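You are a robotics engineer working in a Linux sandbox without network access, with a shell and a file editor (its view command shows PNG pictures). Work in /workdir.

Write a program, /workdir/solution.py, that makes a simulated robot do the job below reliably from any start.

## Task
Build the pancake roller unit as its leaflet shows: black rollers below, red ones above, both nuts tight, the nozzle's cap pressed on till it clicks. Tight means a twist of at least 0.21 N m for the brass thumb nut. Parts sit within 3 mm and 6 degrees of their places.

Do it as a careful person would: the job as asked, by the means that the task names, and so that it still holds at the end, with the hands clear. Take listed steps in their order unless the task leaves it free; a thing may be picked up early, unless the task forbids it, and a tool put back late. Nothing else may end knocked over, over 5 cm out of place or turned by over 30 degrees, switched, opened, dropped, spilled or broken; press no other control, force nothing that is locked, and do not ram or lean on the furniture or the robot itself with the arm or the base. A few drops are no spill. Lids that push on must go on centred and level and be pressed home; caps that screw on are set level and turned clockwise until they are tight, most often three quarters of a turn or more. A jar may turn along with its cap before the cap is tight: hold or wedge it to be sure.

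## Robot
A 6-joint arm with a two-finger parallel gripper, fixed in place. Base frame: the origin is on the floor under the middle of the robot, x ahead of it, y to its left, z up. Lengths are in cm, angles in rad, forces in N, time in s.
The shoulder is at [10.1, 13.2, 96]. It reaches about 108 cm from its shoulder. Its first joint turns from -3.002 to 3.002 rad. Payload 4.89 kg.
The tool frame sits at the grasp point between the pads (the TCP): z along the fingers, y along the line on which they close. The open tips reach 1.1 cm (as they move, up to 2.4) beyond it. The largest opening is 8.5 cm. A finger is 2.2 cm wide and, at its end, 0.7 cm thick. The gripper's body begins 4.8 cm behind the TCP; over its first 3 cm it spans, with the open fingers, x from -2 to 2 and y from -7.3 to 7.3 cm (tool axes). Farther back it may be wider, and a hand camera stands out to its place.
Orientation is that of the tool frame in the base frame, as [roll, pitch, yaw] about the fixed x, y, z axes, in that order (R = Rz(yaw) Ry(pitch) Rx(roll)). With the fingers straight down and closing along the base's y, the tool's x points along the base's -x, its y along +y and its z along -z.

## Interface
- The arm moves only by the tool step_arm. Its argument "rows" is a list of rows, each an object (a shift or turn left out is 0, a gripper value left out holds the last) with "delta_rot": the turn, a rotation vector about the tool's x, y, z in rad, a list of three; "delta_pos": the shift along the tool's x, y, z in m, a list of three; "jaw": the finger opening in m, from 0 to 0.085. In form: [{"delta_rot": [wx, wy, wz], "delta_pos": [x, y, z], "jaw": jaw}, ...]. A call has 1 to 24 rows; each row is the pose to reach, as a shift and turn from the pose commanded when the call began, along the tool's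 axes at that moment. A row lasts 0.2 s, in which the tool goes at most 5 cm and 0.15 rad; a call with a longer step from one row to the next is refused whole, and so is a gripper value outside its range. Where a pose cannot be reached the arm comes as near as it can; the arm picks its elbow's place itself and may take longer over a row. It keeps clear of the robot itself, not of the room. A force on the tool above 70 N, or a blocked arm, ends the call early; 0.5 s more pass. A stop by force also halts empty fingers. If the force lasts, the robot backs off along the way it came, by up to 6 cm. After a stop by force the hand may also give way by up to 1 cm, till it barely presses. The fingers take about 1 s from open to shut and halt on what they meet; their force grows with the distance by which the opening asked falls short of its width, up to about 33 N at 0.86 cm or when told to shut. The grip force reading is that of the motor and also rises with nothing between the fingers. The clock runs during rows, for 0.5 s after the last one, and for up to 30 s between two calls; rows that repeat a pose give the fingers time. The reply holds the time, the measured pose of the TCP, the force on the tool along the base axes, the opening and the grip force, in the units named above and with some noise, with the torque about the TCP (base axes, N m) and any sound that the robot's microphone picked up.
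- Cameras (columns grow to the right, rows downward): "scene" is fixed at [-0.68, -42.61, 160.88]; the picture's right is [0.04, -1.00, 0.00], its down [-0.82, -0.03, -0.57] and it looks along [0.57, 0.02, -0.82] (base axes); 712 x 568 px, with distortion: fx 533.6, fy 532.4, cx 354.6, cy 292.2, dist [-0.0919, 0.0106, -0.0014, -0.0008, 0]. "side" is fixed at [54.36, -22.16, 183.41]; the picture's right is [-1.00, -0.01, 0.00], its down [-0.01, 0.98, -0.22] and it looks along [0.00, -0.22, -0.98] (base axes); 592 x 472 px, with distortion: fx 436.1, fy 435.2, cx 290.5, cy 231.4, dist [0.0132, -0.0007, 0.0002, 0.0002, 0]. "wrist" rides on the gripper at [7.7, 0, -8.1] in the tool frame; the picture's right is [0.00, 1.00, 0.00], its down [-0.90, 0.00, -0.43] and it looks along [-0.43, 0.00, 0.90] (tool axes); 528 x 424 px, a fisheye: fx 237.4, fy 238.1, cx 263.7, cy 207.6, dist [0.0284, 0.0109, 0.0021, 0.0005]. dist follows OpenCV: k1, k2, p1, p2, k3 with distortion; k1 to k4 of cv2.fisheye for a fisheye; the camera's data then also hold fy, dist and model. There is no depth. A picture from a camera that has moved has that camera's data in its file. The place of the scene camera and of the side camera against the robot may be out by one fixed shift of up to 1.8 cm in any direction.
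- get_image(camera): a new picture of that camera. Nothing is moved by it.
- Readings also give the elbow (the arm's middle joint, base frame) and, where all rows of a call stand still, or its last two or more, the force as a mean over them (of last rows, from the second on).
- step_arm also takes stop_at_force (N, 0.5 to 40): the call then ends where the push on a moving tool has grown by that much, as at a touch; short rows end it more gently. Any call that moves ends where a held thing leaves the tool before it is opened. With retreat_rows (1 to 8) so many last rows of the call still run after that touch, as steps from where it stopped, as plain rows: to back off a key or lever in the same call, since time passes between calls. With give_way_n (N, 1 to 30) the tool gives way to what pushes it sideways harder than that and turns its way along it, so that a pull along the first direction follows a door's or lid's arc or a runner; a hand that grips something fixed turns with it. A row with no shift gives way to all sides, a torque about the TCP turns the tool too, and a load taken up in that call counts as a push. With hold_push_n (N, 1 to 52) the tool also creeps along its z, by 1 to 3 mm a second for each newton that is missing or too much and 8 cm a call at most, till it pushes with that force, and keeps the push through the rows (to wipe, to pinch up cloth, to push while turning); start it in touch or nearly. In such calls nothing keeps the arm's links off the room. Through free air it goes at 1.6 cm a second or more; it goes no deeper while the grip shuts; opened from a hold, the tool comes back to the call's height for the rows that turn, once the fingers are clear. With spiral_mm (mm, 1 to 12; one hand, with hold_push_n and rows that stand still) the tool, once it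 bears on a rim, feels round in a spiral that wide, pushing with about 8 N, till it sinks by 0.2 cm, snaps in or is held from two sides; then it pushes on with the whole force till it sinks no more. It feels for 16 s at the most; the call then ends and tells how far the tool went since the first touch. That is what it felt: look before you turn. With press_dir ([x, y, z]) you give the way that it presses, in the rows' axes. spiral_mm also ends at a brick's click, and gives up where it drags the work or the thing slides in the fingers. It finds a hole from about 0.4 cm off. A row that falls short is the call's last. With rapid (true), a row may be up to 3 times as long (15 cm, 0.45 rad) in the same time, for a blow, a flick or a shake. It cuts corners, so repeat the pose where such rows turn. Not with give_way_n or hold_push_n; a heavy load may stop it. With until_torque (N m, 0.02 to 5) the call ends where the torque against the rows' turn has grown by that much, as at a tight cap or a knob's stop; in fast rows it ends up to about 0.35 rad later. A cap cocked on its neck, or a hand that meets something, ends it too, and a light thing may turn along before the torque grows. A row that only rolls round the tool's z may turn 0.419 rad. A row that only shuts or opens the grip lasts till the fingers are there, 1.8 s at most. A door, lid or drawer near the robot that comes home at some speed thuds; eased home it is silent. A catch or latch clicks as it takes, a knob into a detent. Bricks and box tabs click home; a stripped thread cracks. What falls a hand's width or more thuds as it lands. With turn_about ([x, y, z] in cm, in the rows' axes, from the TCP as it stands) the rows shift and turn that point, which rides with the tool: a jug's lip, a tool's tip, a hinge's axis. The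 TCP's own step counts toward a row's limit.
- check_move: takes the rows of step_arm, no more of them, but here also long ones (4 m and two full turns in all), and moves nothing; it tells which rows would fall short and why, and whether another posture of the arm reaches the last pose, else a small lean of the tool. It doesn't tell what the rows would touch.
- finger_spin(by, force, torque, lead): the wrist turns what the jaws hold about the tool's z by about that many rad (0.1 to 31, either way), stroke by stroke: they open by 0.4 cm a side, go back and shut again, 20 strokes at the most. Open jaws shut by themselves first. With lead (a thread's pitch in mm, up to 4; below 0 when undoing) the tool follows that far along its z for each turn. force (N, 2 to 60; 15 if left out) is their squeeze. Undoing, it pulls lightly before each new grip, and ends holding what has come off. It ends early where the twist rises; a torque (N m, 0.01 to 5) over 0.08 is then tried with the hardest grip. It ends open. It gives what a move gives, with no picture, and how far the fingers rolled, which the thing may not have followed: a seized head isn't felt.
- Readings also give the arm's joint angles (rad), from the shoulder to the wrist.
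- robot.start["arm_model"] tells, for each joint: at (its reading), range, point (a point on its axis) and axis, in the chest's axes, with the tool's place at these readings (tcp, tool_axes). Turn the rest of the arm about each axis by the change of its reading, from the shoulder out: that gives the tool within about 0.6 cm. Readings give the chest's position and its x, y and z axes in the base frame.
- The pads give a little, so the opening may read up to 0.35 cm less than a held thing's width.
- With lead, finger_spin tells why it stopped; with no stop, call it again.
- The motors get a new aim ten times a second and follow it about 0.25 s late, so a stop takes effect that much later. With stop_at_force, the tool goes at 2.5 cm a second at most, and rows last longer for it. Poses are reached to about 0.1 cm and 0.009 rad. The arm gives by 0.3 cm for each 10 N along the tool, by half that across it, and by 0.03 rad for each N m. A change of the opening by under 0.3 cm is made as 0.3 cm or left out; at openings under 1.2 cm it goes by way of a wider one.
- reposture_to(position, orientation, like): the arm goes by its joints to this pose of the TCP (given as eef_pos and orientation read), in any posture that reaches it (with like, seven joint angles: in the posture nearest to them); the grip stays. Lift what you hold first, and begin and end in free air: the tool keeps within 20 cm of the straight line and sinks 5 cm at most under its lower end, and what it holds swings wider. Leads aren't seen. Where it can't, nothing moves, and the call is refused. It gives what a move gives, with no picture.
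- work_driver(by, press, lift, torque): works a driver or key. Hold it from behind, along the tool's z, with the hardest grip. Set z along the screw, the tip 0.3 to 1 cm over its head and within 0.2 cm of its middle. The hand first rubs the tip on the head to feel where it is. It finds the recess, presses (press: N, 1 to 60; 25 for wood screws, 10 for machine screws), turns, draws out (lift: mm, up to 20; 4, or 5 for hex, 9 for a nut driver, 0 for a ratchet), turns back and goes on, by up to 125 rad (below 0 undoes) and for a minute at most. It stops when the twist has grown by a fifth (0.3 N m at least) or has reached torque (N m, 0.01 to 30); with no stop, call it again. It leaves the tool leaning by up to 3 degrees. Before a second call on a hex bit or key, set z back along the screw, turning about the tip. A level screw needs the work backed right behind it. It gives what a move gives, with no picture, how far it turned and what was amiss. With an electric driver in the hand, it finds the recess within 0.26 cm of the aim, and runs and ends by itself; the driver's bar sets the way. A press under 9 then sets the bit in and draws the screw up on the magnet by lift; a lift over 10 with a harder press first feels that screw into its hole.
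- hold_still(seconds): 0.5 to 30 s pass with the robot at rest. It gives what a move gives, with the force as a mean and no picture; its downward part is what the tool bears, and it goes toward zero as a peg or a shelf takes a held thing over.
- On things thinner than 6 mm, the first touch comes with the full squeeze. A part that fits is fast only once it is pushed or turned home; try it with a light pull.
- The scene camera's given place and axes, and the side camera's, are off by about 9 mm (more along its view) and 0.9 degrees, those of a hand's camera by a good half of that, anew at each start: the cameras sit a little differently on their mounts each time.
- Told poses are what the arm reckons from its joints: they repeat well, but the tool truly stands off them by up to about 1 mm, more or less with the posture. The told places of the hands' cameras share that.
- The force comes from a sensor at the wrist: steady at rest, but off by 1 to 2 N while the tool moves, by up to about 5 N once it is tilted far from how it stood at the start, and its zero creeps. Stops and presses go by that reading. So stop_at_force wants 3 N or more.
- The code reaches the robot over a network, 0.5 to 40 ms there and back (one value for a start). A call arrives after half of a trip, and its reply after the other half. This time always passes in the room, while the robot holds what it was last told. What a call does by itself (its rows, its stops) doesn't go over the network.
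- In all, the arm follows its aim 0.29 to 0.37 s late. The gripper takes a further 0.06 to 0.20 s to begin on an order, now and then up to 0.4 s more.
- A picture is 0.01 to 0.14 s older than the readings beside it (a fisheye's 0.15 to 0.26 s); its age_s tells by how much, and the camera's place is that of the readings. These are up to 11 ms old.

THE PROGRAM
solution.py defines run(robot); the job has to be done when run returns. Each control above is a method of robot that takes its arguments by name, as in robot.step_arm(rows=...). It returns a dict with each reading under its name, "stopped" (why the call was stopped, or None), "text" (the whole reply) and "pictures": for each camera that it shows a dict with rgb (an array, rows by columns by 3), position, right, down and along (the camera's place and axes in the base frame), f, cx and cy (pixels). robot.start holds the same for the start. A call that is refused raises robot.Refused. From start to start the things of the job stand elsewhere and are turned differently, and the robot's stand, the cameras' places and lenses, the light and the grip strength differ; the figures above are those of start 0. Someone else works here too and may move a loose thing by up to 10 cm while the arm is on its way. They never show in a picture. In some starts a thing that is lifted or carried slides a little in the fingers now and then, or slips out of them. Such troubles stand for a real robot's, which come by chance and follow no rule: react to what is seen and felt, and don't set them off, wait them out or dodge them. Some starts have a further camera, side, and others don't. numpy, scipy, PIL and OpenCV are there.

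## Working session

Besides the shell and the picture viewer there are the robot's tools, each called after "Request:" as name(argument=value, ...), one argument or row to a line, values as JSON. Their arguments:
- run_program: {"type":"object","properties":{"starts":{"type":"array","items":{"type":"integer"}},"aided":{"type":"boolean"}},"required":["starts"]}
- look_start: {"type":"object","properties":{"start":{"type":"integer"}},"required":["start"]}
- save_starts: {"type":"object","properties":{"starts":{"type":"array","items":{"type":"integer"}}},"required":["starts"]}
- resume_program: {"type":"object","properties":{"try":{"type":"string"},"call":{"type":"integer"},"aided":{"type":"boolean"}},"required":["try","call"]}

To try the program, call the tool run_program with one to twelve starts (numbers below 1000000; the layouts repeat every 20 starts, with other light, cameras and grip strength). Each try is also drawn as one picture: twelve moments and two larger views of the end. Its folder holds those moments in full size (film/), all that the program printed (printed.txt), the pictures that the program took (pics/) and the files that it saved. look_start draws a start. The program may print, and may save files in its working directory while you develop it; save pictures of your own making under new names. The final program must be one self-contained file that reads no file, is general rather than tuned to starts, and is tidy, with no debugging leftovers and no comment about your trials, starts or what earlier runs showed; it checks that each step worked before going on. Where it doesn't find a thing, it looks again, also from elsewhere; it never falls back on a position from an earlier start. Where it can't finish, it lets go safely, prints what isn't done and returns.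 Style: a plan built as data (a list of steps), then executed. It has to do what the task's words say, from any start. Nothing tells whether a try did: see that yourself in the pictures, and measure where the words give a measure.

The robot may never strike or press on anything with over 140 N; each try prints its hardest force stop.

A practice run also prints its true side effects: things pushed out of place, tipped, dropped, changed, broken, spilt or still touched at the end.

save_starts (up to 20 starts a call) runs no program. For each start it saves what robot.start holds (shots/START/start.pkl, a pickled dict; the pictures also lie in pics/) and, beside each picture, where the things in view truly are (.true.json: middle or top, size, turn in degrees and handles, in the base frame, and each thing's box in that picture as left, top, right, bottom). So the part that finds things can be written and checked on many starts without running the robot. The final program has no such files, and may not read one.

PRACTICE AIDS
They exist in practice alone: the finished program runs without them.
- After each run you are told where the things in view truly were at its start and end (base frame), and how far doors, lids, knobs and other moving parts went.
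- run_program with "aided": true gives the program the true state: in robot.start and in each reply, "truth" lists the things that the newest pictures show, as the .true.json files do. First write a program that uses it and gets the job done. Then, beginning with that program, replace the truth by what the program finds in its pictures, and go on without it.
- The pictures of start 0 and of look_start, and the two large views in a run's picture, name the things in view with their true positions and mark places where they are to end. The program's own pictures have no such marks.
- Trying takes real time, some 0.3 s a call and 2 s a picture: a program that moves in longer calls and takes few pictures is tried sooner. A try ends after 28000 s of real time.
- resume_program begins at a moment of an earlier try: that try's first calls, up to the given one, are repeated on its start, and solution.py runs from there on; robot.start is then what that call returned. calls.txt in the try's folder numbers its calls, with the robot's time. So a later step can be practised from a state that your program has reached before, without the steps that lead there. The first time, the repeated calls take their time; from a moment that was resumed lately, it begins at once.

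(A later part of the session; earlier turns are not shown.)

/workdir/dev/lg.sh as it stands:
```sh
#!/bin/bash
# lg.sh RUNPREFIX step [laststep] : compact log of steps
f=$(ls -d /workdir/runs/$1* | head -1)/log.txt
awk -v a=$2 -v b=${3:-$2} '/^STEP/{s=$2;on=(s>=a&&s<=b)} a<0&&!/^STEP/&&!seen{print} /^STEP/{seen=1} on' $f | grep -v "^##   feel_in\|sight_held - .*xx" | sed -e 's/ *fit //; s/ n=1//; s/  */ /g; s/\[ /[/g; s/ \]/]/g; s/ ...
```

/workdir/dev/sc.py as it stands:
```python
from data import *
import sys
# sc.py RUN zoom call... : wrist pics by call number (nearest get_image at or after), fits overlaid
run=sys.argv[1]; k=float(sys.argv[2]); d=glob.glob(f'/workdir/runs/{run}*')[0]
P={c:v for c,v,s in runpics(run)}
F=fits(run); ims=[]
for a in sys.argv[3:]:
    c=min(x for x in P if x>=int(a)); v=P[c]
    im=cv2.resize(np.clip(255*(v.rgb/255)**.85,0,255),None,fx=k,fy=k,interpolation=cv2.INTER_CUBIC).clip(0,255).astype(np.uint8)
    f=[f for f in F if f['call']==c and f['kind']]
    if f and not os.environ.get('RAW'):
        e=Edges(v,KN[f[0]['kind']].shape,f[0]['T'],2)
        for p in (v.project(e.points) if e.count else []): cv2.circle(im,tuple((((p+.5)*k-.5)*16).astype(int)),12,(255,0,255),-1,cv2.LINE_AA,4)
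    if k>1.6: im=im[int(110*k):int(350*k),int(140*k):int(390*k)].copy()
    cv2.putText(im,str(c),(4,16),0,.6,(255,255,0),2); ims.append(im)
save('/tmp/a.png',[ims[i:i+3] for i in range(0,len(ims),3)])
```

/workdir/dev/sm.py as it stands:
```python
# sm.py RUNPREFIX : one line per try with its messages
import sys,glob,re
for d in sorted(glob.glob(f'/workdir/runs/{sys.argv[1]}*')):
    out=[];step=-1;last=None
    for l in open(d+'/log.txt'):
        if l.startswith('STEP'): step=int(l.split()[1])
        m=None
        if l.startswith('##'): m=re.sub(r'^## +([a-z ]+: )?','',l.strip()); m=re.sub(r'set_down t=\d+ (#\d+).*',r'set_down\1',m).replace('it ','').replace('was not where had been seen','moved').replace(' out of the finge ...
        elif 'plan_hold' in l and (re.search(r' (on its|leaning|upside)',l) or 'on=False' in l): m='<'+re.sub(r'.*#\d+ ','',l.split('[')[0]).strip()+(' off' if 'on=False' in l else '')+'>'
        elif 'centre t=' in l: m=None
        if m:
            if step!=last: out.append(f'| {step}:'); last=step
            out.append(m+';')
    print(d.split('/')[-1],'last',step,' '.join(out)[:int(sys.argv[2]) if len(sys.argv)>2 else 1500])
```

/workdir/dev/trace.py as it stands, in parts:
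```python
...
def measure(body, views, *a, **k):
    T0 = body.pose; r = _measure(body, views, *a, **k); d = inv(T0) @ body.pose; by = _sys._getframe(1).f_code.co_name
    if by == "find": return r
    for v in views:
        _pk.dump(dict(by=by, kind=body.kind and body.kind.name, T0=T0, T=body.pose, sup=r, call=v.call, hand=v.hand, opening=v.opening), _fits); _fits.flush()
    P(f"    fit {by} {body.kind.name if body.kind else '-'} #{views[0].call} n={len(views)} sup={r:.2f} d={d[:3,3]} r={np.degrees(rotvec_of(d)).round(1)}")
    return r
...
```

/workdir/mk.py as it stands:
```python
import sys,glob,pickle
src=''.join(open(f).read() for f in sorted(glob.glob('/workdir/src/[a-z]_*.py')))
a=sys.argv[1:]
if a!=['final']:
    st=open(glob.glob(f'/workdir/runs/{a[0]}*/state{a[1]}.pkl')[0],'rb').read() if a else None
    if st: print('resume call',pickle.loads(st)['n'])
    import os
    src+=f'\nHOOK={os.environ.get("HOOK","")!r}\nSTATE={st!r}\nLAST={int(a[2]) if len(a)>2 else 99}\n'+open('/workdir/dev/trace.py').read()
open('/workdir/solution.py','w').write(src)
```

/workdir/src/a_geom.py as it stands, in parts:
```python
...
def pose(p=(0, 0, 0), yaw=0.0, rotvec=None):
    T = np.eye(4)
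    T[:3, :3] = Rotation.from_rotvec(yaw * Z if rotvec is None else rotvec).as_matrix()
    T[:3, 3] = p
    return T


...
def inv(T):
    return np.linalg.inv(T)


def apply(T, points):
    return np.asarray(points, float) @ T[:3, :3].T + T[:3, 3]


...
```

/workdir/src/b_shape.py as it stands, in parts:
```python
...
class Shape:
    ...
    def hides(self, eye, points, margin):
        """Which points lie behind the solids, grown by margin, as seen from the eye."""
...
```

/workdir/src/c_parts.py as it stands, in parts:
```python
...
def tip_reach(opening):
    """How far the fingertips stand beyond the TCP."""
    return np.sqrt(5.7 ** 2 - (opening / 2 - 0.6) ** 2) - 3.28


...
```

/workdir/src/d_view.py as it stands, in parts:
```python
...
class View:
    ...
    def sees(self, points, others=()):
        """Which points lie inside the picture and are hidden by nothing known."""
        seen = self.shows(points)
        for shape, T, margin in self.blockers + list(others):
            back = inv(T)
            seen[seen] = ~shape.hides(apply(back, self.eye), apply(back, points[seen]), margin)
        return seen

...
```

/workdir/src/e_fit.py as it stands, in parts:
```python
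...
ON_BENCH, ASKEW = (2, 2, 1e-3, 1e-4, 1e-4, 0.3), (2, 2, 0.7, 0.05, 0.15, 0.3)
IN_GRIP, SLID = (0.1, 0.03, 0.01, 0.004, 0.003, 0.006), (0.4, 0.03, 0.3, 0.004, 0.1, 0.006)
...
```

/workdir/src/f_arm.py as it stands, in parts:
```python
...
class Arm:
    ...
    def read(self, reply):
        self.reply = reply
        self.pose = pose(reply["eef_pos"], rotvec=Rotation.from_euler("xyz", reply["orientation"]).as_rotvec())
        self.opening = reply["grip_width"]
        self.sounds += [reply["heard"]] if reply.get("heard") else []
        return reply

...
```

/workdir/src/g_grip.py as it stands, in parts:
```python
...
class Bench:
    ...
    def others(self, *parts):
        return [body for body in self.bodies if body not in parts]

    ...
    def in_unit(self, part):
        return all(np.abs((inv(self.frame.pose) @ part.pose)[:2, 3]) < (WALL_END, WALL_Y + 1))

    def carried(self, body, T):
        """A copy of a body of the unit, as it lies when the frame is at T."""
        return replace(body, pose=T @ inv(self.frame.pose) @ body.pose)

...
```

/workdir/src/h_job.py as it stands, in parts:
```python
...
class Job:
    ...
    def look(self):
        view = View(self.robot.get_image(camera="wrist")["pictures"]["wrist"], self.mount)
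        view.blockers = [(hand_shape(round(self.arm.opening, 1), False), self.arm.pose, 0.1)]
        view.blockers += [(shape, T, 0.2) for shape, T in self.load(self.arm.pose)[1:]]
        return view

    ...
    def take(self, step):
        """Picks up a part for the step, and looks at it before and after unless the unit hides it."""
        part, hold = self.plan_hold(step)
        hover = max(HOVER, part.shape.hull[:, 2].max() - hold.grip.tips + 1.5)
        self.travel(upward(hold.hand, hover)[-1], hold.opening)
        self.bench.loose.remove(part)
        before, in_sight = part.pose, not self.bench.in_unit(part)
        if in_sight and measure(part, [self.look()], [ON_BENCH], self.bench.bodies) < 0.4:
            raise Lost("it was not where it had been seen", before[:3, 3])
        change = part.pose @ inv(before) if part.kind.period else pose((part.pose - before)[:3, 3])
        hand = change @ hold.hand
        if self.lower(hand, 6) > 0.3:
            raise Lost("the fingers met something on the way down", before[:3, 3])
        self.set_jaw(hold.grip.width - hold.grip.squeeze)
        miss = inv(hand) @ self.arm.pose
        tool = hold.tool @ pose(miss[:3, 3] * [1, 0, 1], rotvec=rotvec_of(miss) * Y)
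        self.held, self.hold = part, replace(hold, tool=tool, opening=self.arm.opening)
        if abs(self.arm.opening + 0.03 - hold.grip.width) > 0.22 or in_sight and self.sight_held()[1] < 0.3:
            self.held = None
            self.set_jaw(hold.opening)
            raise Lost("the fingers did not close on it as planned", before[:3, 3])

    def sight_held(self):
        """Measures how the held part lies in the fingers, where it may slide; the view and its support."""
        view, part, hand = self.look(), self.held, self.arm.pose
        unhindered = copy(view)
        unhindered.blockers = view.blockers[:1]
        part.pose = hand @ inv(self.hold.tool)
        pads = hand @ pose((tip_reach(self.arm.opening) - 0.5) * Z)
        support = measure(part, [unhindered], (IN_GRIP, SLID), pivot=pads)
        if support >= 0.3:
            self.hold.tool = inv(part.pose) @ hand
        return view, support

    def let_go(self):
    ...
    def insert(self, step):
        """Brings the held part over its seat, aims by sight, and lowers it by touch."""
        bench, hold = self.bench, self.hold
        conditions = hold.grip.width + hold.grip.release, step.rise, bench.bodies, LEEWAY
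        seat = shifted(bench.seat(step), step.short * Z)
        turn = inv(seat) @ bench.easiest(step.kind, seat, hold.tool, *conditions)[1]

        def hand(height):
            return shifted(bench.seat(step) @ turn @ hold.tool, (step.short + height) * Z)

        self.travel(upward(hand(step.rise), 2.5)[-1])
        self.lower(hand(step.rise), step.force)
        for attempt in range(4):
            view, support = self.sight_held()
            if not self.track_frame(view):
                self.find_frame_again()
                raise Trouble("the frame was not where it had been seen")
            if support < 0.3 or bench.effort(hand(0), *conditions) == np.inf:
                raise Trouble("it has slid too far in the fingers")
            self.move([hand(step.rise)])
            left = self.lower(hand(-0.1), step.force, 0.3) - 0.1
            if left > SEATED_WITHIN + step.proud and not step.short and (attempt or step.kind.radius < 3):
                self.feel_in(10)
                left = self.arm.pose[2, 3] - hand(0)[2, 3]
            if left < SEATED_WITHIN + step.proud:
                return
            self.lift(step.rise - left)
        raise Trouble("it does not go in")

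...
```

Request:
run_program(
  starts=[50,51,52,53,54,55,56,57,58,59],
)

```text
start 50: the program ran to its end; ended at 1254 s after 401 calls; force stops 0; side effects: none; picture: runs/029_start50/film.png
truly, at the start (base frame, cm): roller frame middle [67.7, -55.2, 80.6], turned 142.0 degrees; crumb pan middle [77.6, -24.8, 74.9], turned 35.0 degrees; black roller middle [93.3, -34.8, 76.5], turned -139.0 degrees; black roller middle [83.9, -42.9, 76.5], turned -139.0 degrees; red roller middle [79.3, -47.0, 76.5], turned -139.0 degrees; red roller middle [88.6, -38.9, 76.5], turned -139.0 degrees; blue spacer middle [59.8, -32.9, 75.6], turned -61.0 degrees; blue spacer middle [52.2, -63.4, 75.6], turned 166.0 degrees; blue spacer middle [45.4, -65.6, 75.6], turned 47.0 degrees; blue spacer middle [48.4, -59.1, 75.6], turned 47.0 degrees; yellow wiper middle [33.0, -66.0, 75.3], turned 135.0 degrees; keeper bar middle [50.5, -75.8, 74.5], turned -130.0 degrees; keeper bar middle [58.6, -75.4, 74.5], turned -133.0 degrees; white bridge middle [39.0, -73.9, 74.5], turned -48.0 degrees; batter nozzle middle [34.7, -56.1, 76.4], turned -122.0 degrees; brass thumb nut middle [69.5, -39.4, 74.8], turned 89.0 degrees
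truly, at the end (base frame, cm): roller frame middle [67.7, -55.2, 80.6], turned 142.0 degrees; crumb pan middle [67.7, -55.2, 75.9], turned -38.0 degrees; black roller middle [63.9, -52.3, 79.0], turned 142.0 degrees; black roller middle [71.5, -58.2, 79.0], turned 142.0 degrees; red roller middle [71.4, -58.1, 83.2], turned 142.0 degrees; red roller middle [63.8, -52.2, 83.2], turned 142.0 degrees; blue spacer middle [75.2, -53.3, 81.1], turned -38.0 degrees; blue spacer middle [60.0, -57.1, 81.1], turned 142.0 degrees; blue spacer middle [67.7, -47.4, 81.1], turned 142.0 degrees; blue spacer middle [67.6, -63.0, 81.1], turned 142.0 degrees; yellow wiper middle [61.7, -50.6, 82.3], turned 142.0 degrees; keeper bar middle [71.6, -50.3, 84.3], turned -38.0 degrees; keeper bar middle [63.9, -60.1, 84.3], turned -38.0 degrees; white bridge middle [67.6, -55.1, 85.3], turned -38.0 degrees; batter nozzle middle [67.7, -55.2, 86.0], turned -100.0 degrees; brass thumb nut middle [63.9, -60.1, 86.6], turned 10.0 degrees

start 51: the program ran to its end; ended at 1143 s after 392 calls; force stops 0; side effects: none; picture: runs/029_start51/film.png
truly, at the start (base frame, cm): roller frame middle [63.0, -42.8, 80.6], turned -141.0 degrees; crumb pan middle [72.0, -13.6, 74.9], turned -139.0 degrees; black roller middle [91.2, -17.5, 76.5], turned -135.0 degrees; black roller middle [82.4, -26.2, 76.5], turned -135.0 degrees; red roller middle [78.0, -30.6, 76.5], turned -135.0 degrees; red roller middle [86.8, -21.9, 76.5], turned -135.0 degrees; blue spacer middle [38.4, -42.9, 75.6], turned -53.0 degrees; blue spacer middle [57.6, -58.7, 75.6], turned -26.0 degrees; blue spacer middle [51.7, -52.1, 75.6], turned -41.0 degrees; blue spacer middle [24.6,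 -59.5, 75.6], turned -70.0 degrees; yellow wiper middle [32.9, -53.7, 75.3], turned -46.0 degrees; keeper bar middle [44.5, -66.3, 74.5], turned 35.0 degrees; keeper bar middle [49.8, -70.2, 74.5], turned -138.0 degrees; white bridge middle [40.1, -58.2, 74.5], turned -56.0 degrees; batter nozzle middle [64.0, -59.5, 76.4], turned 19.0 degrees; brass thumb nut middle [61.0, -23.5, 74.8], turned 30.0 degrees
truly, at the end (base frame, cm): roller frame middle [63.0, -42.7, 80.6], turned -141.0 degrees; crumb pan middle [63.0, -42.7, 75.9], turned -141.0 degrees; black roller middle [59.3, -45.7, 79.0], turned -141.0 degrees; black roller middle [66.7, -39.7, 79.0], turned -141.0 degrees; red roller middle [66.8, -39.7, 83.2], turned -141.0 degrees; red roller middle [59.3, -45.8, 83.2], turned -141.0 degrees; blue spacer middle [62.9, -34.9, 81.1], turned 39.0 degrees; blue spacer middle [63.2, -50.6, 81.1], turned 39.0 degrees; blue spacer middle [55.4, -40.9, 81.1], turned -141.0 degrees; blue spacer middle [70.6, -44.6, 81.1], turned 39.0 degrees; yellow wiper middle [57.3, -47.4, 82.3], turned 39.0 degrees; keeper bar middle [59.2, -37.9, 84.3], turned -141.0 degrees; keeper bar middle [66.9, -47.6, 84.3], turned 39.0 degrees; white bridge middle [63.1, -42.7, 85.3], turned 39.0 degrees; batter nozzle middle [63.1, -42.9, 86.0], turned 9.0 degrees; brass thumb nut middle [66.9, -47.6, 86.6], turned -14.0 degrees

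start 52: the program ran to its end; ended at 1042 s after 338 calls; force stops 0; side effects: none; picture: runs/029_start52/film.png
truly, at the start (base frame, cm): roller frame middle [68.2, -41.4, 80.6], turned -135.0 degrees; crumb pan middle [75.5, -17.3, 74.9], turned -129.0 degrees; black roller middle [97.2, -21.0, 76.5], turned -128.0 degrees; black roller middle [89.6, -30.8, 76.5], turned -128.0 degrees; red roller middle [85.7, -35.6, 76.5], turned -128.0 degrees; red roller middle [93.4, -25.9, 76.5], turned -128.0 degrees; blue spacer middle [60.3, -22.6, 75.6], turned 82.0 degrees; blue spacer middle [48.9, -55.8, 75.6], turned 148.0 degrees; blue spacer middle [53.7, -53.6, 75.6], turned 37.0 degrees; blue spacer middle [37.8, -53.7, 75.6], turned 59.0 degrees; yellow wiper middle [43.3, -45.3, 75.3], turned -61.0 degrees; keeper bar middle [52.6, -67.2, 74.5], turned -128.0 degrees; keeper bar middle [61.7, -70.6, 74.5], turned -129.0 degrees; white bridge middle [37.3, -63.5, 74.5], turned 57.0 degrees; batter nozzle middle [58.1, -32.9, 76.4], turned 115.0 degrees; brass thumb nut middle [63.4, -57.0, 74.8], turned -111.0 degrees
truly, at the end (base frame, cm): roller frame middle [68.2, -41.4, 80.6], turned -135.0 degrees; crumb pan middle [68.2, -41.3, 75.9], turned -135.0 degrees; black roller middle [64.9, -44.7, 79.0], turned -135.0 degrees; black roller middle [71.7, -38.0, 79.0], turned -135.0 degrees; red roller middle [71.6, -38.1, 83.2], turned -135.0 degrees; red roller middle [64.8, -44.9, 83.2], turned -135.0 degrees; blue spacer middle [67.2, -33.6, 81.1], turned 45.0 degrees; blue spacer middle [60.5, -40.4, 81.1], turned 45.0 degrees; blue spacer middle [69.2, -49.2, 81.1], turned 45.0 degrees; blue spacer middle [76.0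, -42.4, 81.1], turned -135.0 degrees; yellow wiper middle [63.0, -46.7, 82.3], turned 45.0 degrees; keeper bar middle [63.9, -37.0, 84.3], turned 45.0 degrees; keeper bar middle [72.6, -45.7, 84.3], turned 45.0 degrees; white bridge middle [68.3, -41.4, 85.3], turned 45.0 degrees; batter nozzle middle [68.2, -41.4, 86.0], turned -35.0 degrees; brass thumb nut middle [63.9, -37.0, 86.6], turned 129.0 degrees

start 53: the program ran to its end; ended at 1047 s after 349 calls; force stops 0; side effects: none; picture: runs/029_start53/film.png
truly, at the start (base frame, cm): roller frame middle [59.1, -48.3, 80.6], turned -136.0 degrees; crumb pan middle [70.9, -18.8, 74.9], turned -127.0 degrees; black roller middle [90.3, -29.9, 76.5], turned -150.0 degrees; black roller middle [79.5, -36.1, 76.5], turned -150.0 degrees; red roller middle [74.1, -39.2, 76.5], turned -150.0 degrees; red roller middle [84.9, -33.0, 76.5], turned -150.0 degrees; blue spacer middle [47.1, -66.0, 75.6], turned -55.0 degrees; blue spacer middle [35.1, -53.5, 75.6], turned -42.0 degrees; blue spacer middle [47.8, -61.0, 75.6], turned -85.0 degrees; blue spacer middle [27.6, -67.4, 75.6], turned 153.0 degrees; yellow wiper middle [38.8, -58.2, 75.3], turned -42.0 degrees; keeper bar middle [46.9, -71.2, 74.5], turned -135.0 degrees; keeper bar middle [54.9, -84.1, 74.5], turned 88.0 degrees; white bridge middle [38.0, -67.1, 74.5], turned -39.0 degrees; batter nozzle middle [44.3, -40.4, 76.4], turned 138.0 degrees; brass thumb nut middle [52.4, -37.0, 74.8], turned -122.0 degrees
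truly, at the end (base frame, cm): roller frame middle [59.1, -48.3, 80.6], turned -136.0 degrees; crumb pan middle [59.1, -48.3, 75.9], turned -135.0 degrees; black roller middle [55.6, -51.7, 79.0], turned -135.0 degrees; black roller middle [62.5, -45.0, 79.0], turned -136.0 degrees; red roller middle [62.6, -44.9, 83.2], turned -136.0 degrees; red roller middle [55.7, -51.6, 83.2], turned -136.0 degrees; blue spacer middle [60.0, -56.1, 81.1], turned -136.0 degrees; blue spacer middle [58.2, -40.5, 81.1], turned -136.0 degrees; blue spacer middle [51.3, -47.2, 81.1], turned 44.0 degrees; blue spacer middle [66.9, -49.4, 81.1], turned 45.0 degrees; yellow wiper middle [53.8, -53.5, 82.3], turned 45.0 degrees; keeper bar middle [54.8, -43.9, 84.3], turned -135.0 degrees; keeper bar middle [63.4, -52.8, 84.3], turned 44.0 degrees; white bridge middle [59.0, -48.4, 85.3], turned 45.0 degrees; batter nozzle middle [59.0, -48.4, 86.0], turned 138.0 degrees; brass thumb nut middle [54.7, -43.9, 86.6], turned -172.0 degrees

start 54: the program ran to its end; ended at 1314 s after 397 calls; force stops 0; side effects: none; picture: runs/029_start54/film.png
truly, at the start (base frame, cm): roller frame middle [57.2, -51.0, 80.6], turned -128.0 degrees; crumb pan middle [65.5, -18.9, 74.9], turned -130.0 degrees; black roller middle [83.2, -23.6, 76.5], turned -132.0 degrees; black roller middle [74.9, -32.9, 76.5], turned -132.0 degrees; red roller middle [70.8, -37.5, 76.5], turned -132.0 degrees; red roller middle [79.0, -28.2, 76.5], turned -132.0 degrees; blue spacer middle [59.9, -67.7, 75.6], turned -67.0 degrees; blue spacer middle [51.6, -76.0, 75.6], turned -128.0 degrees; blue spacer middle [41.5, -58.5, 75.6], turned 80.0 degrees; blue spacer middle [22.4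, -66.6, 75.6], turned 48.0 degrees; yellow wiper middle [24.8, -59.6, 75.3], turned -157.0 degrees; keeper bar middle [40.8, -71.7, 74.5], turned 45.0 degrees; keeper bar middle [44.4, -75.4, 74.5], turned -138.0 degrees; white bridge middle [34.2, -67.6, 74.5], turned 137.0 degrees; batter nozzle middle [64.0, -62.5, 76.4], turned 49.0 degrees; brass thumb nut middle [75.8, -51.8, 74.8], turned 93.0 degrees
truly, at the end (base frame, cm): roller frame middle [57.2, -51.0, 80.6], turned -128.0 degrees; crumb pan middle [57.3, -50.9, 75.9], turned -128.0 degrees; black roller middle [54.3, -54.7, 79.0], turned -128.0 degrees; black roller middle [60.2, -47.2, 79.0], turned -128.0 degrees; red roller middle [60.1, -47.1, 83.2], turned -127.0 degrees; red roller middle [54.3, -54.8, 83.2], turned -128.0 degrees; blue spacer middle [49.4, -51.0, 81.1], turned -128.0 degrees; blue spacer middle [59.3, -58.5, 81.1], turned -128.0 degrees; blue spacer middle [55.2, -43.4, 81.1], turned 53.0 degrees; blue spacer middle [65.1, -51.0, 81.1], turned 52.0 degrees; yellow wiper middle [52.8, -56.9, 82.3], turned -128.0 degrees; keeper bar middle [52.4, -47.2, 84.3], turned 52.0 degrees; keeper bar middle [62.1, -54.8, 84.3], turned -128.0 degrees; white bridge middle [57.2, -51.0, 85.3], turned -127.0 degrees; batter nozzle middle [64.0, -62.5, 76.4], turned 49.0 degrees; brass thumb nut middle [62.1, -54.8, 86.6], turned 85.0 degrees
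Stopped: it could not be put in. Not done: nozzle, cap

start 55: the program ran to its end; ended at 1175 s after 398 calls; force stops 0; side effects: none; picture: runs/029_start55/film.png
truly, at the start (base frame, cm): roller frame middle [61.4, -45.1, 80.6], turned 49.0 degrees; crumb pan middle [74.6, -10.4, 74.9], turned -139.0 degrees; black roller middle [86.8, -20.3, 76.5], turned -133.0 degrees; black roller middle [78.3, -29.3, 76.5], turned -133.0 degrees; red roller middle [74.0, -33.8, 76.5], turned -133.0 degrees; red roller middle [82.5, -24.8, 76.5], turned -133.0 degrees; blue spacer middle [58.4, -32.0, 75.6], turned -150.0 degrees; blue spacer middle [31.1, -64.0, 75.6], turned 116.0 degrees; blue spacer middle [24.1, -59.1, 75.6], turned -19.0 degrees; blue spacer middle [41.2, -64.5, 75.6], turned 54.0 degrees; yellow wiper middle [33.2, -50.4, 75.3], turned -67.0 degrees; keeper bar middle [46.9, -64.1, 74.5], turned -135.0 degrees; keeper bar middle [48.2, -71.6, 74.5], turned 60.0 degrees; white bridge middle [41.4, -57.8, 74.5], turned 138.0 degrees; batter nozzle middle [55.2, -21.8, 76.4], turned -39.0 degrees; brass thumb nut middle [40.4, -40.6, 74.8], turned 92.0 degrees
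truly, at the end (base frame, cm): roller frame middle [61.4, -45.1, 80.6], turned 49.0 degrees; crumb pan middle [61.5, -45.2, 75.9], turned -131.0 degrees; black roller middle [64.6, -41.5, 79.0], turned -131.0 degrees; black roller middle [58.4, -48.8, 79.0], turned -131.0 degrees; red roller middle [58.2, -48.8, 83.2], turned -131.0 degrees; red roller middle [64.6, -41.5, 83.2], turned -131.0 degrees; blue spacer middle [59.9, -37.4, 81.1], turned 49.0 degrees; blue spacer middle [53.6, -44.7, 81.1], turned 49.0 degrees; blue spacer middle [62.9, -52.8, 81.1], turned -131.0 degrees; blue spacer middle [69.3, -45.6, 81.1], turned 49.0 degrees; yellow wiper middle [66.3, -39.5, 82.3], turned 49.0 degrees; keeper bar middle [66.1, -49.2, 84.3], turned -131.0 degrees; keeper bar middle [56.8, -41.2, 84.3], turned 49.0 degrees; white bridge middle [61.4, -45.1, 85.3], turned -131.0 degrees; batter nozzle middle [61.5, -45.1, 86.0], turned -50.0 degrees; brass thumb nut middle [56.8, -41.1, 86.6], turned 146.0 degrees

start 56: the program ran to its end; ended at 1010 s after 336 calls; force stops 0; side effects: none; picture: runs/029_start56/film.png
truly, at the start (base frame, cm): roller frame middle [64.8, -31.4, 80.6], turned -139.0 degrees; crumb pan middle [76.0, -4.0, 74.9], turned -133.0 degrees; black roller middle [92.5, -9.9, 76.5], turned -129.0 degrees; black roller middle [84.7, -19.6, 76.5], turned -129.0 degrees; red roller middle [80.9, -24.4, 76.5], turned -129.0 degrees; red roller middle [88.6, -14.7, 76.5], turned -129.0 degrees; blue spacer middle [35.6, -40.4, 75.6], turned 93.0 degrees; blue spacer middle [46.9, -33.8, 75.6], turned -4.0 degrees; blue spacer middle [32.9, -45.4, 75.6], turned 138.0 degrees; blue spacer middle [28.2, -47.1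, 75.6], turned -179.0 degrees; yellow wiper middle [41.3, -43.6, 75.3], turned -45.0 degrees; keeper bar middle [47.9, -55.8, 74.5], turned -143.0 degrees; keeper bar middle [57.1, -56.8, 74.5], turned -140.0 degrees; white bridge middle [45.9, -46.0, 74.5], turned 139.0 degrees; batter nozzle middle [67.7, 1.3, 76.4], turned -118.0 degrees; brass thumb nut middle [71.2, -46.6, 74.8], turned -90.0 degrees
truly, at the end (base frame, cm): roller frame middle [64.8, -31.4, 80.6], turned -139.0 degrees; crumb pan middle [64.8, -31.4, 75.9], turned -140.0 degrees; black roller middle [61.2, -34.5, 79.0], turned -139.0 degrees; black roller middle [68.4, -28.3, 79.0], turned -139.0 degrees; red roller middle [68.5, -28.2, 83.2], turned -139.0 degrees; red roller middle [61.2, -34.6, 83.2], turned -139.0 degrees; blue spacer middle [64.4, -23.6, 81.1], turned -139.0 degrees; blue spacer middle [65.2, -39.2, 81.1], turned 41.0 degrees; blue spacer middle [57.1, -29.8, 81.1], turned -139.0 degrees; blue spacer middle [72.5, -33.0, 81.1], turned -139.0 degrees; yellow wiper middle [59.2, -36.2, 82.3], turned 40.0 degrees; keeper bar middle [60.7, -26.8, 84.3], turned 41.0 degrees; keeper bar middle [68.9, -36.0, 84.3], turned 41.0 degrees; white bridge middle [64.9, -31.4, 85.3], turned -140.0 degrees; batter nozzle middle [64.9, -31.3, 86.0], turned -136.0 degrees; brass thumb nut middle [68.9, -36.1, 86.6], turned -141.0 degrees

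start 57: the program ran to its end; ended at 1030 s after 343 calls; force stops 0; side effects: none; picture: runs/029_start57/film.png
truly, at the start (base frame, cm): roller frame middle [61.7, -45.2, 80.6], turned -138.0 degrees; crumb pan middle [71.8, -13.5, 74.9], turned -136.0 degrees; black roller middle [90.3, -23.7, 76.5], turned -151.0 degrees; black roller middle [79.4, -29.6, 76.5], turned -151.0 degrees; red roller middle [73.9, -32.6, 76.5], turned -151.0 degrees; red roller middle [84.8, -26.6, 76.5], turned -151.0 degrees; blue spacer middle [46.5, -50.1, 75.6], turned 92.0 degrees; blue spacer middle [59.7, -65.0, 75.6], turned -98.0 degrees; blue spacer middle [36.2, -39.6, 75.6], turned -89.0 degrees; blue spacer middle [43.4, -45.7, 75.6], turned -115.0 degrees; yellow wiper middle [28.5, -52.7, 75.3], turned -149.0 degrees; keeper bar middle [46.6, -63.4, 74.5], turned 40.0 degrees; keeper bar middle [50.8, -67.9, 74.5], turned -138.0 degrees; white bridge middle [39.4, -60.6, 74.5], turned -40.0 degrees; batter nozzle middle [57.9, -20.9, 76.4], turned 107.0 degrees; brass thumb nut middle [48.5, -29.1, 74.8], turned 55.0 degrees
truly, at the end (base frame, cm): roller frame middle [61.7, -45.2, 80.6], turned -138.0 degrees; crumb pan middle [61.7, -45.2, 75.9], turned -138.0 degrees; black roller middle [58.1, -48.5, 79.0], turned -138.0 degrees; black roller middle [65.3, -42.0, 79.0], turned -138.0 degrees; red roller middle [65.2, -42.1, 83.2], turned -138.0 degrees; red roller middle [58.1, -48.5, 83.2], turned -138.0 degrees; blue spacer middle [54.0, -43.9, 81.1], turned 42.0 degrees; blue spacer middle [62.3, -53.0, 81.1], turned 42.0 degrees; blue spacer middle [61.1, -37.5, 81.1], turned 42.0 degrees; blue spacer middle [69.3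, -46.6, 81.1], turned -138.0 degrees; yellow wiper middle [56.1, -50.2, 82.3], turned -138.0 degrees; keeper bar middle [57.5, -40.6, 84.3], turned 42.0 degrees; keeper bar middle [65.8, -49.8, 84.3], turned -138.0 degrees; white bridge middle [61.6, -45.2, 85.3], turned 43.0 degrees; batter nozzle middle [61.7, -45.2, 86.0], turned 89.0 degrees; brass thumb nut middle [57.5, -40.6, 86.6], turned 51.0 degrees

start 58: the program ran to its end; ended at 1166 s after 399 calls; force stops 0; side effects: none; picture: runs/029_start58/film.png
truly, at the start (base frame, cm): roller frame middle [57.9, -35.4, 80.6], turned -30.0 degrees; crumb pan middle [69.0, -3.3, 74.9], turned 52.0 degrees; black roller middle [91.0, -10.0, 76.5], turned -138.0 degrees; black roller middle [81.7, -18.3, 76.5], turned -138.0 degrees; red roller middle [77.1, -22.4, 76.5], turned -138.0 degrees; red roller middle [86.4, -14.1, 76.5], turned -138.0 degrees; blue spacer middle [31.7, -31.7, 75.6], turned 16.0 degrees; blue spacer middle [34.4, -46.9, 75.6], turned -103.0 degrees; blue spacer middle [29.0, -35.5, 75.6], turned 55.0 degrees; blue spacer middle [20.2, -45.6, 75.6], turned -124.0 degrees; yellow wiper middle [30.7, -39.0, 75.3], turned -42.0 degrees; keeper bar middle [52.9, -62.1, 74.5], turned -167.0 degrees; keeper bar middle [36.8, -63.4, 74.5], turned 137.0 degrees; white bridge middle [41.0, -52.0, 74.5], turned -33.0 degrees; batter nozzle middle [40.2, -19.0, 76.4], turned -34.0 degrees; brass thumb nut middle [49.5, -17.6, 74.8], turned 5.0 degrees
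truly, at the end (base frame, cm): roller frame middle [57.9, -35.4, 80.6], turned -30.0 degrees; crumb pan middle [57.8, -35.4, 75.9], turned -30.0 degrees; black roller middle [62.1, -37.9, 79.0], turned 150.0 degrees; black roller middle [53.8, -33.0, 79.0], turned 150.0 degrees; red roller middle [53.7, -33.0, 83.2], turned 150.0 degrees; red roller middle [62.0, -37.8, 83.2], turned 150.0 degrees; blue spacer middle [50.6, -38.4, 81.1], turned -30.0 degrees; blue spacer middle [65.1, -32.4, 81.1], turned -30.0 degrees; blue spacer middle [56.8, -27.7, 81.1], turned 150.0 degrees; blue spacer middle [58.9, -43.2, 81.1], turned -30.0 degrees; yellow wiper middle [64.3, -39.2, 82.3], turned -30.0 degrees; keeper bar middle [61.1, -30.1, 84.3], turned 150.0 degrees; keeper bar middle [54.8, -40.8, 84.3], turned 150.0 degrees; white bridge middle [57.8, -35.4, 85.3], turned -30.0 degrees; batter nozzle middle [58.0, -35.4, 86.0], turned -38.0 degrees; brass thumb nut middle [61.0, -30.0, 86.6], turned -19.0 degrees

start 59: the program ran to its end; ended at 1032 s after 332 calls; force stops 0; side effects: none; picture: runs/029_start59/film.png
truly, at the start (base frame, cm): roller frame middle [73.0, -45.7, 80.6], turned 52.0 degrees; crumb pan middle [81.6, -14.3, 74.9], turned -133.0 degrees; black roller middle [102.5, -22.1, 76.5], turned -142.0 degrees; black roller middle [92.8, -29.8, 76.5], turned -142.0 degrees; red roller middle [87.9, -33.6, 76.5], turned -142.0 degrees; red roller middle [97.6, -25.9, 76.5], turned -142.0 degrees; blue spacer middle [50.5, -51.4, 75.6], turned 50.0 degrees; blue spacer middle [44.3, -51.0, 75.6], turned 86.0 degrees; blue spacer middle [49.4, -47.1, 75.6], turned -134.0 degrees; blue spacer middle [60.0, -33.3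, 75.6], turned 47.0 degrees; yellow wiper middle [42.4, -68.8, 75.3], turned -152.0 degrees; keeper bar middle [56.0, -70.1, 74.5], turned -128.0 degrees; keeper bar middle [69.7, -83.8, 74.5], turned -77.0 degrees; white bridge middle [53.3, -61.1, 74.5], turned -59.0 degrees; batter nozzle middle [34.6, -55.0, 76.4], turned 0.0 degrees; brass thumb nut middle [67.7, -30.3, 74.8], turned -1.0 degrees
truly, at the end (base frame, cm): roller frame middle [73.0, -45.7, 80.6], turned 52.0 degrees; crumb pan middle [73.1, -45.8, 75.9], turned -128.0 degrees; black roller middle [75.9, -41.9, 79.0], turned -127.0 degrees; black roller middle [70.1, -49.5, 79.0], turned -128.0 degrees; red roller middle [70.1, -49.6, 83.2], turned -128.0 degrees; red roller middle [76.0, -41.9, 83.2], turned -128.0 degrees; blue spacer middle [71.1, -38.1, 81.1], turned 52.0 degrees; blue spacer middle [65.2, -45.8, 81.1], turned 52.0 degrees; blue spacer middle [80.9, -45.6, 81.1], turned 52.0 degrees; blue spacer middle [75.0, -53.3, 81.1], turned 53.0 degrees; yellow wiper middle [77.6, -39.8, 82.3], turned -128.0 degrees; keeper bar middle [77.9, -49.5, 84.3], turned -128.0 degrees; keeper bar middle [68.2, -41.9, 84.3], turned -127.0 degrees; white bridge middle [73.0, -45.7, 85.3], turned 53.0 degrees; batter nozzle middle [73.1, -45.7, 86.0], turned 36.0 degrees; brass thumb nut middle [78.0, -49.5, 86.6], turned -27.0 degrees
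```

```bash
cd /workdir; python3 dev/sm.py 029 600
```

```text
029_start50 last 16 | 0: slipped; | 14: slipped; <thumb nut on its side off>; set_down#312; <thumb nut on its side>; slipped;
029_start51 last 16 | 5: moved; <spacer on its edge>; set_down#145; slipped; <spacer on its edge>; set_down#172;
029_start52 last 16 
029_start53 last 16 | 10: moved;
029_start54 last 15 | 15: the fingers did not close on as planned; the fingers did not close on as planned; the fingers did not close on as planned; the fingers did not close on as planned; the fingers did not close on as planned; the fingers did not close on as planned; the fingers did not close on as planned; the fingers did not close on as planned; Stopped: could not be put in. Not done: nozzle, cap;
029_start55 last 16 | 6: <spacer off>; the fingers did not close on as planned; <spacer off>; the fingers did not close on as planned; <spacer off>; moved; | 14: slipped;
029_start56 last 16 
029_start57 last 16 | 5: moved;
029_start58 last 16 | 0: slipped; | 9: slipped; <wiper on its side>; set_down#225; <wiper on its end>; set_down#241;
029_start59 last 16 
```

```bash
cd /workdir && sh dev/lg.sh 029_start54 15 | cut -c1-200 | head -30; grep -E "find nozzle|find stand" runs/029_start54/log.txt | head -2; sh dev/lg.sh 029_start55 6 | cut -c1-200 | head -40
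```

```text
STEP 15 nozzle #284 t=911 cpu=123
 plan_hold t=911 #284 nozzle [64.06 -62.47] pitch=0.00 off=0.0 open=3.9 on=True
take nozzle #286 sup=0.62 d=[-0.01 0.01 0] r=[0 0 0]
 lower t=923 #287 left=0.02 F=[0.3, 0.0, 0.4] 
 set_jaw t=925 #288 open=2.92 g=22.4
held nozzle #289 sup=0.01 d=[0 0 0] r=[0 0 0]
 set_jaw t=928 #290 open=3.95 g=0.2
## nozzle: the fingers did not close on it as planned
 find nozzle [(0, 2.96, [64.1, -62.5, 74.0])]
 plan_hold t=940 #299 nozzle [64.07 -62.5] pitch=-0.00 off=0.0 open=3.9 on=True
take nozzle #301 sup=0.65 d=[0.01 0.02 0] r=[0 0 0]
 lower t=978 #302 left=-0.01 F=[0.7, 0.8, 0.1] 
 set_jaw t=980 #303 open=2.92 g=19.4
held nozzle #304 sup=0.00 d=[0 0 0] r=[0 0 0]
 set_jaw t=982 #305 open=3.95 g=0.0
## nozzle: the fingers did not close on it as planned
 find nozzle [(0, 2.94, [64.1, -62.5, 74.0])]
 plan_hold t=995 #314 nozzle [64.09 -62.46] pitch=-0.00 off=0.0 open=3.9 on=True
take nozzle #316 sup=0.67 d=[0.01 0.04 0] r=[0 0 0]
 lower t=1032 #317 left=-0.01 F=[0.4, -0.2, 0.4] 
 set_jaw t=1034 #318 open=2.92 g=18.2
held nozzle #319 sup=0.01 d=[0 0 0] r=[0 0 0]
 set_jaw t=1036 #320 open=3.95 g=0.0
## nozzle: the fingers did not close on it as planned
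 find nozzle [(0, 2.91, [64.1, -62.5, 74.0])]
 plan_hold t=1050 #329 nozzle [64.06 -62.45] pitch=-0.00 off=0.0 open=3.9 on=True
take nozzle #331 sup=0.61 d=[0.05 0.01 0] r=[0 0 0]
 lower t=1087 #332 left=-0.03 F=[0.1, 0.3, 1.5] 
 set_jaw t=1089 #333 open=2.92 g=19.1
held nozzle #334 sup=0.00 d=[0 0 0] r=[0 0 0]
    find stand [(0, 2.64, [38.6, -43.4, 74.0])]
    find nozzle [(0, 2.64, [64.1, -62.5, 74.0])]
STEP 6 spacer #138 t=319 cpu=113
 plan_hold t=319 #138 spacer [58.4 -31.89] pitch=0.00 off=-0.0 open=3.6 on=False
take spacer #143 sup=0.77 d=[-0.02 0.05 0] r=[0 0 1.7]
 lower t=336 #144 left=-0.01 F=[-0.5, 0.3, -0.3] 
 set_jaw t=338 #145 open=2.2 g=28.0
held spacer #146 sup=0.11 d=[0 0.01 0] r=[0 0 0]
 set_jaw t=341 #147 open=3.65 g=0.0
## spacer: the fingers did not close on it as planned
search_near red roller #151 n=4 sup=0.80 d=[0 0 0] r=[0 0 -0.1]
search_near thumb nut #151 n=4 sup=0.90 d=[0.02 0.03 0] r=[0 0 0]
search_near nozzle #151 n=4 sup=0.76 d=[-0.02 0.04 0] r=[0 0 0]
 find spacer [(0, 3.25, [58.4, -31.9, 74.0])]
 plan_hold t=358 #157 spacer [58.41 -31.89] pitch=0.00 off=-0.0 open=3.6 on=False
take spacer #160 sup=0.80 d=[-0.03 0.04 0] r=[0 0 -1.3]
 lower t=377 #161 left=-0.00 F=[-0.8, 0.0, 0.0] 
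 set_jaw t=379 #162 open=2.2 g=28.6
held spacer #163 sup=0.10 d=[0 0.01 0] r=[0 0 0]
 set_jaw t=381 #164 open=3.65 g=0.0
## spacer: the fingers did not close on it as planned
search_near red roller #168 n=4 sup=0.79 d=[-0.01 0.01 0] r=[0 0 -0.1]
search_near thumb nut #168 n=4 sup=0.93 d=[0 0 0] r=[0 0 0]
search_near nozzle #168 n=4 sup=0.74 d=[0.02 -0.02 0] r=[0 0 0]
 find spacer [(0, 3.24, [58.4, -31.9, 74.0])]
 plan_hold t=398 #174 spacer [58.36 -31.9] pitch=0.00 off=-0.0 open=3.6 on=False
take spacer #177 sup=0.04 d=[0.03 -0.39 0] r=[0 0 -2.5]
## spacer: it was not where it had been seen
search_near red roller #181 n=4 sup=0.80 d=[0.02 -0.01 0] r=[0 0 0.1]
search_near thumb nut #181 n=4 sup=0.97 d=[0.01 0.02 0] r=[0 0 0]
search_near nozzle #181 n=4 sup=0.76 d=[0.02 0.02 0] r=[0 0 0]
 find spacer [(0, 3.05, [64.4, -26.7, 74.0])]
 plan_hold t=431 #187 spacer [64.35 -26.7] pitch=-0.00 off=0.0 open=3.1 on=True
take spacer #189 sup=0.87 d=[0 0 0] r=[0 0 0.1]
 lower t=445 #190 left=0.04 F=[-0.2, 0.4, 0.0] 
 set_jaw t=447 #191 open=1.68 g=25.8
held spacer #192 sup=0.93 d=[-0.01 -0.02 0] r=[0 0 0]
 lower t=458 #195 left=0.04 F=[-0.3, 0.2, -0.4] 
held spacer #196 sup=0.92 d=[0.01 0 0] r=[0 0 0]
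frame #196 sup=0.73 d=[0.01 -0.01 0.01] r=[0 0 0]
 lower t=464 #198 left=0.06 F=[-0.4, 0.2, -0.2] 
 set_jaw t=466 #199 open=2.49 g=0.1
```

```bash
cd /workdir/dev && python3 sc.py 029_start54 3 286 289 && cp /tmp/a.png /tmp/b.png && python3 sc.py 029_start55 3 143 146 && python3 -c "
import cv2,numpy as np
a=cv2.imread('/tmp/a.png');b=cv2.imread('/tmp/b.png');cv2.imwrite('/tmp/a.png',cv2.resize(np.vstack([b,a]),None,fx=.8,fy=.8,interpolation=cv2.INTER_AREA))"; cd ..; grep -h "sight_held nozzle" runs/02[69]*/log.txt | awk '{print $6}' | tr '\n' ' '
```

```text
sup=0.76 sup=0.73 sup=0.69 sup=0.67 sup=0.84 sup=0.80 sup=0.79 sup=0.76 sup=0.82 sup=0.83 sup=0.69 sup=0.69 sup=0.71 sup=0.78 sup=0.75 sup=0.83 sup=0.85 sup=0.86 sup=0.83 sup=0.87 sup=0.47 sup=0.74 sup=0.83 sup=0.72 sup=0.83 sup=0.76 sup=0.01 sup=0.00 sup=0.01 sup=0.00 sup=0.00 sup=0.01 sup=0.00 sup=0.01 sup=0.81 sup=0.86 sup=0.82 sup=0.72 sup=0.64 sup=0.77 sup=0.70 sup=0.73 sup=0.84 sup=0.78 
```

View /tmp/a.png

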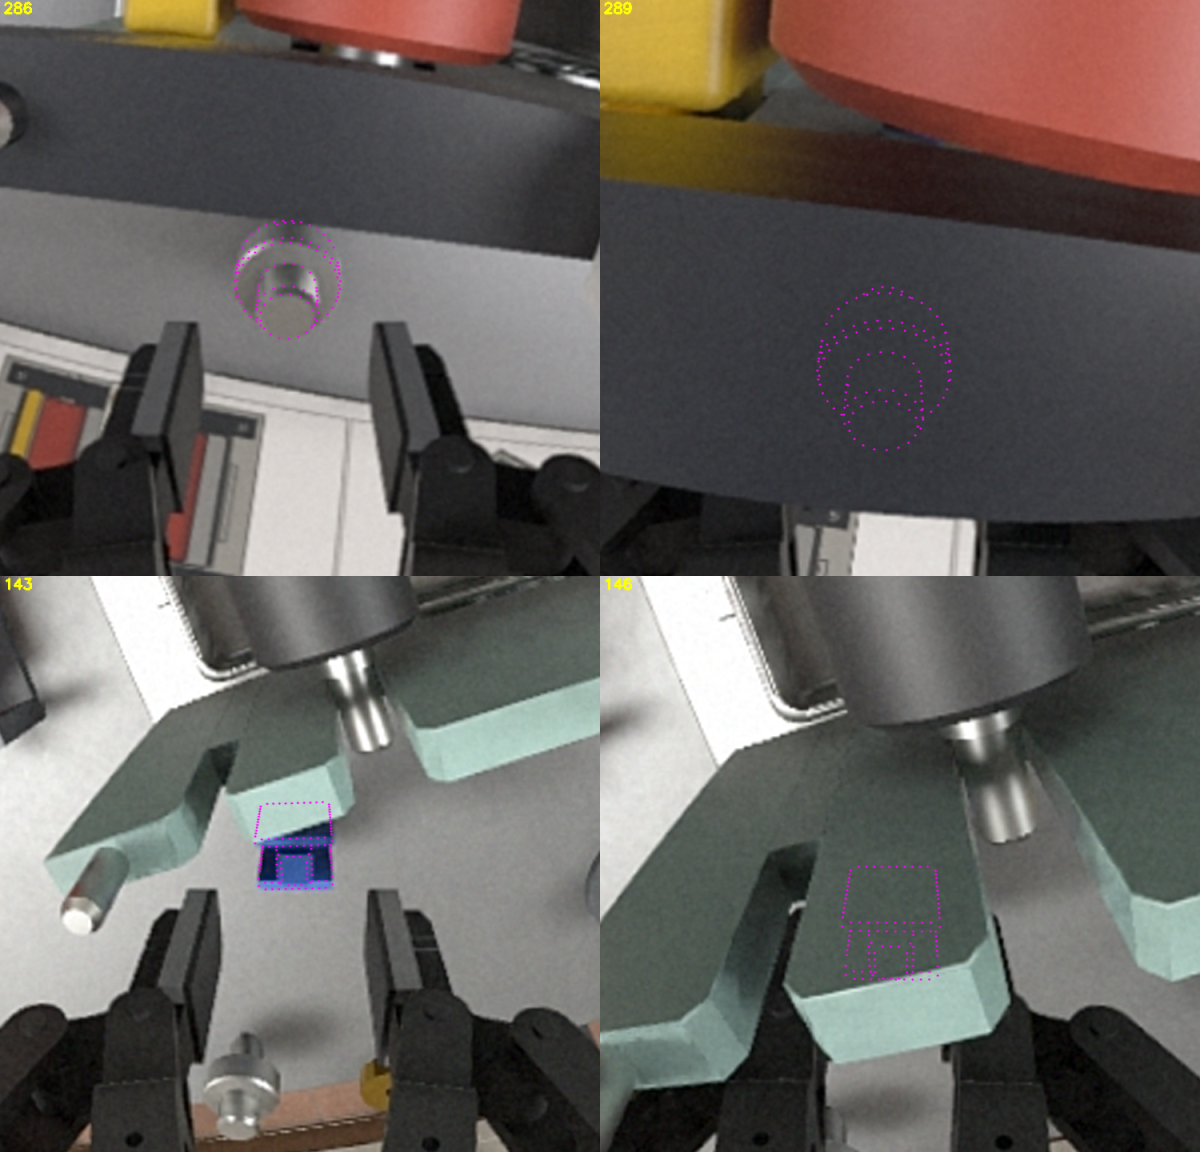

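```bash
cd /workdir && python3 - <<'E'
def sub(f,a,b):
    s=open(f).read(); assert s.count(a)==1,(f,a,s.count(a)); open(f,'w').write(s.replace(a,b))
g='src/g_grip.py'; h='src/h_job.py'
sub(g,'''    def carried(self, body, T):''','''    def in_sight(self, part, view):
        """Whether a part lies outside the unit, and other things hide little of it from the view."""
        points = apply(part.pose, part.shape.hull)
        free = view.sees(points, [(other.shape, other.pose, 0) for other in self.others(part)])
        return not self.in_unit(part) and free.sum() > 0.5 * view.sees(points).sum()

    def carried(self, body, T):''')
sub(h,'''        before, in_sight = part.pose, not self.bench.in_unit(part)
        if in_sight and measure(part, [self.look()], [ON_BENCH], self.bench.bodies) < 0.4:
''','''        before, view = part.pose, self.look()
        if self.bench.in_sight(part, view) and measure(part, [view], [ON_BENCH], self.bench.bodies) < 0.4:
''')
sub(h,'''        if abs(self.arm.opening + 0.03 - hold.grip.width) > 0.22 or in_sight and self.sight_held()[1] < 0.3:
''','''        view, support = self.sight_held()
        if abs(self.arm.opening + 0.03 - hold.grip.width) > 0.22 or support < 0.3 and self.bench.in_sight(part, view):
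''')
sub(h,'''        view, part, hand = self.look(), self.held, self.arm.pose
        unhindered = copy(view)
        unhindered.blockers = view.blockers[:1]
        part.pose = hand @ inv(self.hold.tool)
        pads = hand @ pose((tip_reach(self.arm.opening) - 0.5) * Z)
        support = measure(part, [unhindered], (IN_GRIP, SLID), pivot=pads)
        if support >= 0.3:
            self.hold.tool = inv(part.pose) @ hand
        return view, support
''','''        view, part, hand = self.look(), self.held, self.arm.pose
        part.pose = hand @ inv(self.hold.tool)
        pads = hand @ pose((tip_reach(self.arm.opening) - 0.5) * Z)
        support = measure(part, [view], (IN_GRIP, SLID), self.bench.bodies, pads)
        if support >= 0.3 and self.bench.in_sight(part, view):
            self.hold.tool = inv(part.pose) @ hand
        return view, support
''')
E
grep -n "blockers\|copy\|in_unit" src/*.py
```

```text
src/a_geom.py:8:from copy import copy
src/d_view.py:17:        self.blockers = []
src/d_view.py:73:        for shape, T, margin in self.blockers + list(others):
src/f_arm.py:87:    for turn in (short, short - np.copysign(2 * np.pi, short)):
src/g_grip.py:124:    def in_unit(self, part):
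src/g_grip.py:131:        return not self.in_unit(part) and free.sum() > 0.5 * view.sees(points).sum()
src/g_grip.py:134:        """A copy of a body of the unit, as it lies when the frame is at T."""
src/h_job.py:81:        view.blockers = [(hand_shape(round(self.arm.opening, 1), False), self.arm.pose, 0.1)]
src/h_job.py:82:        view.blockers += [(shape, T, 0.2) for shape, T in self.load(self.arm.pose)[1:]]
src/h_job.py:111:        start = self.mount.copy()
src/h_job.py:241:        parts = list(filter(bench.in_unit, parts)) or parts
```

```bash
cd /workdir && python3 - <<'E'
def sub(f,a,b):
    s=open(f).read(); assert s.count(a)==1,(f,a,s.count(a)); open(f,'w').write(s.replace(a,b))
g='src/g_grip.py'; h='src/h_job.py'
sub(g,'''        free = view.sees(points, [(other.shape, other.pose, 0) for other in self.others(part)])
        return not self.in_unit(part) and free.sum() > 0.5 * view.sees(points).sum()
''','''        hidden = [other.shape.hides(apply(inv(other.pose), view.eye), apply(inv(other.pose), points), 0)
                  for other in self.others(part)]
        return not self.in_unit(part) and np.any(hidden, 0).mean() < 0.5
''')
sub(h,'''        view, part, hand = self.look(), self.held, self.arm.pose
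''','''        view, part, hand = self.look(), self.held, self.arm.pose
        unhindered = copy(view)
        unhindered.blockers = view.blockers[:1]
''')
sub(h,'measure(part, [view], (IN_GRIP, SLID), self.bench.bodies, pads)','measure(part, [unhindered], (IN_GRIP, SLID), self.bench.bodies, pads)')
sub(h,'        if support >= 0.3 and self.bench.in_sight(part, view):\n','        if support >= 0.3:\n')
E
python3 mk.py 029_start54 15
```

```text
resume call 284
```

Request:
resume_program(
  try="runs/029_start54",
  call=284,
)

```text
start 54: the program ran to its end; ended at 993 s after 42 calls; force stops 0; side effects: none; picture: runs/030_start54/film.png
truly, at the start (base frame, cm): roller frame middle [57.2, -51.0, 80.6], turned -128.0 degrees; crumb pan middle [65.5, -18.9, 74.9], turned -130.0 degrees; black roller middle [83.2, -23.6, 76.5], turned -132.0 degrees; black roller middle [74.9, -32.9, 76.5], turned -132.0 degrees; red roller middle [70.8, -37.5, 76.5], turned -132.0 degrees; red roller middle [79.0, -28.2, 76.5], turned -132.0 degrees; blue spacer middle [59.9, -67.7, 75.6], turned -67.0 degrees; blue spacer middle [51.6, -76.0, 75.6], turned -128.0 degrees; blue spacer middle [41.5, -58.5, 75.6], turned 80.0 degrees; blue spacer middle [22.4, -66.6, 75.6], turned 48.0 degrees; yellow wiper middle [24.8, -59.6, 75.3], turned -157.0 degrees; keeper bar middle [40.8, -71.7, 74.5], turned 45.0 degrees; keeper bar middle [44.4, -75.4, 74.5], turned -138.0 degrees; white bridge middle [34.2, -67.6, 74.5], turned 137.0 degrees; batter nozzle middle [64.0, -62.5, 76.4], turned 49.0 degrees; brass thumb nut middle [75.8, -51.8, 74.8], turned 93.0 degrees
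truly, at the end (base frame, cm): roller frame middle [57.2, -51.0, 80.6], turned -128.0 degrees; crumb pan middle [57.3, -50.9, 75.9], turned -128.0 degrees; black roller middle [54.3, -54.7, 79.0], turned -128.0 degrees; black roller middle [60.2, -47.2, 79.0], turned -128.0 degrees; red roller middle [60.1, -47.1, 83.2], turned -127.0 degrees; red roller middle [54.3, -54.8, 83.2], turned -128.0 degrees; blue spacer middle [49.4, -51.0, 81.1], turned -128.0 degrees; blue spacer middle [59.3, -58.5, 81.1], turned -128.0 degrees; blue spacer middle [55.2, -43.4, 81.1], turned 53.0 degrees; blue spacer middle [65.1, -51.0, 81.1], turned 52.0 degrees; yellow wiper middle [52.8, -56.9, 82.3], turned -128.0 degrees; keeper bar middle [52.4, -47.2, 84.3], turned 52.0 degrees; keeper bar middle [62.1, -54.8, 84.3], turned -128.0 degrees; white bridge middle [57.2, -51.0, 85.3], turned -127.0 degrees; batter nozzle middle [57.1, -51.1, 86.0], turned 26.0 degrees; brass thumb nut middle [62.1, -54.8, 86.6], turned 85.0 degrees
```

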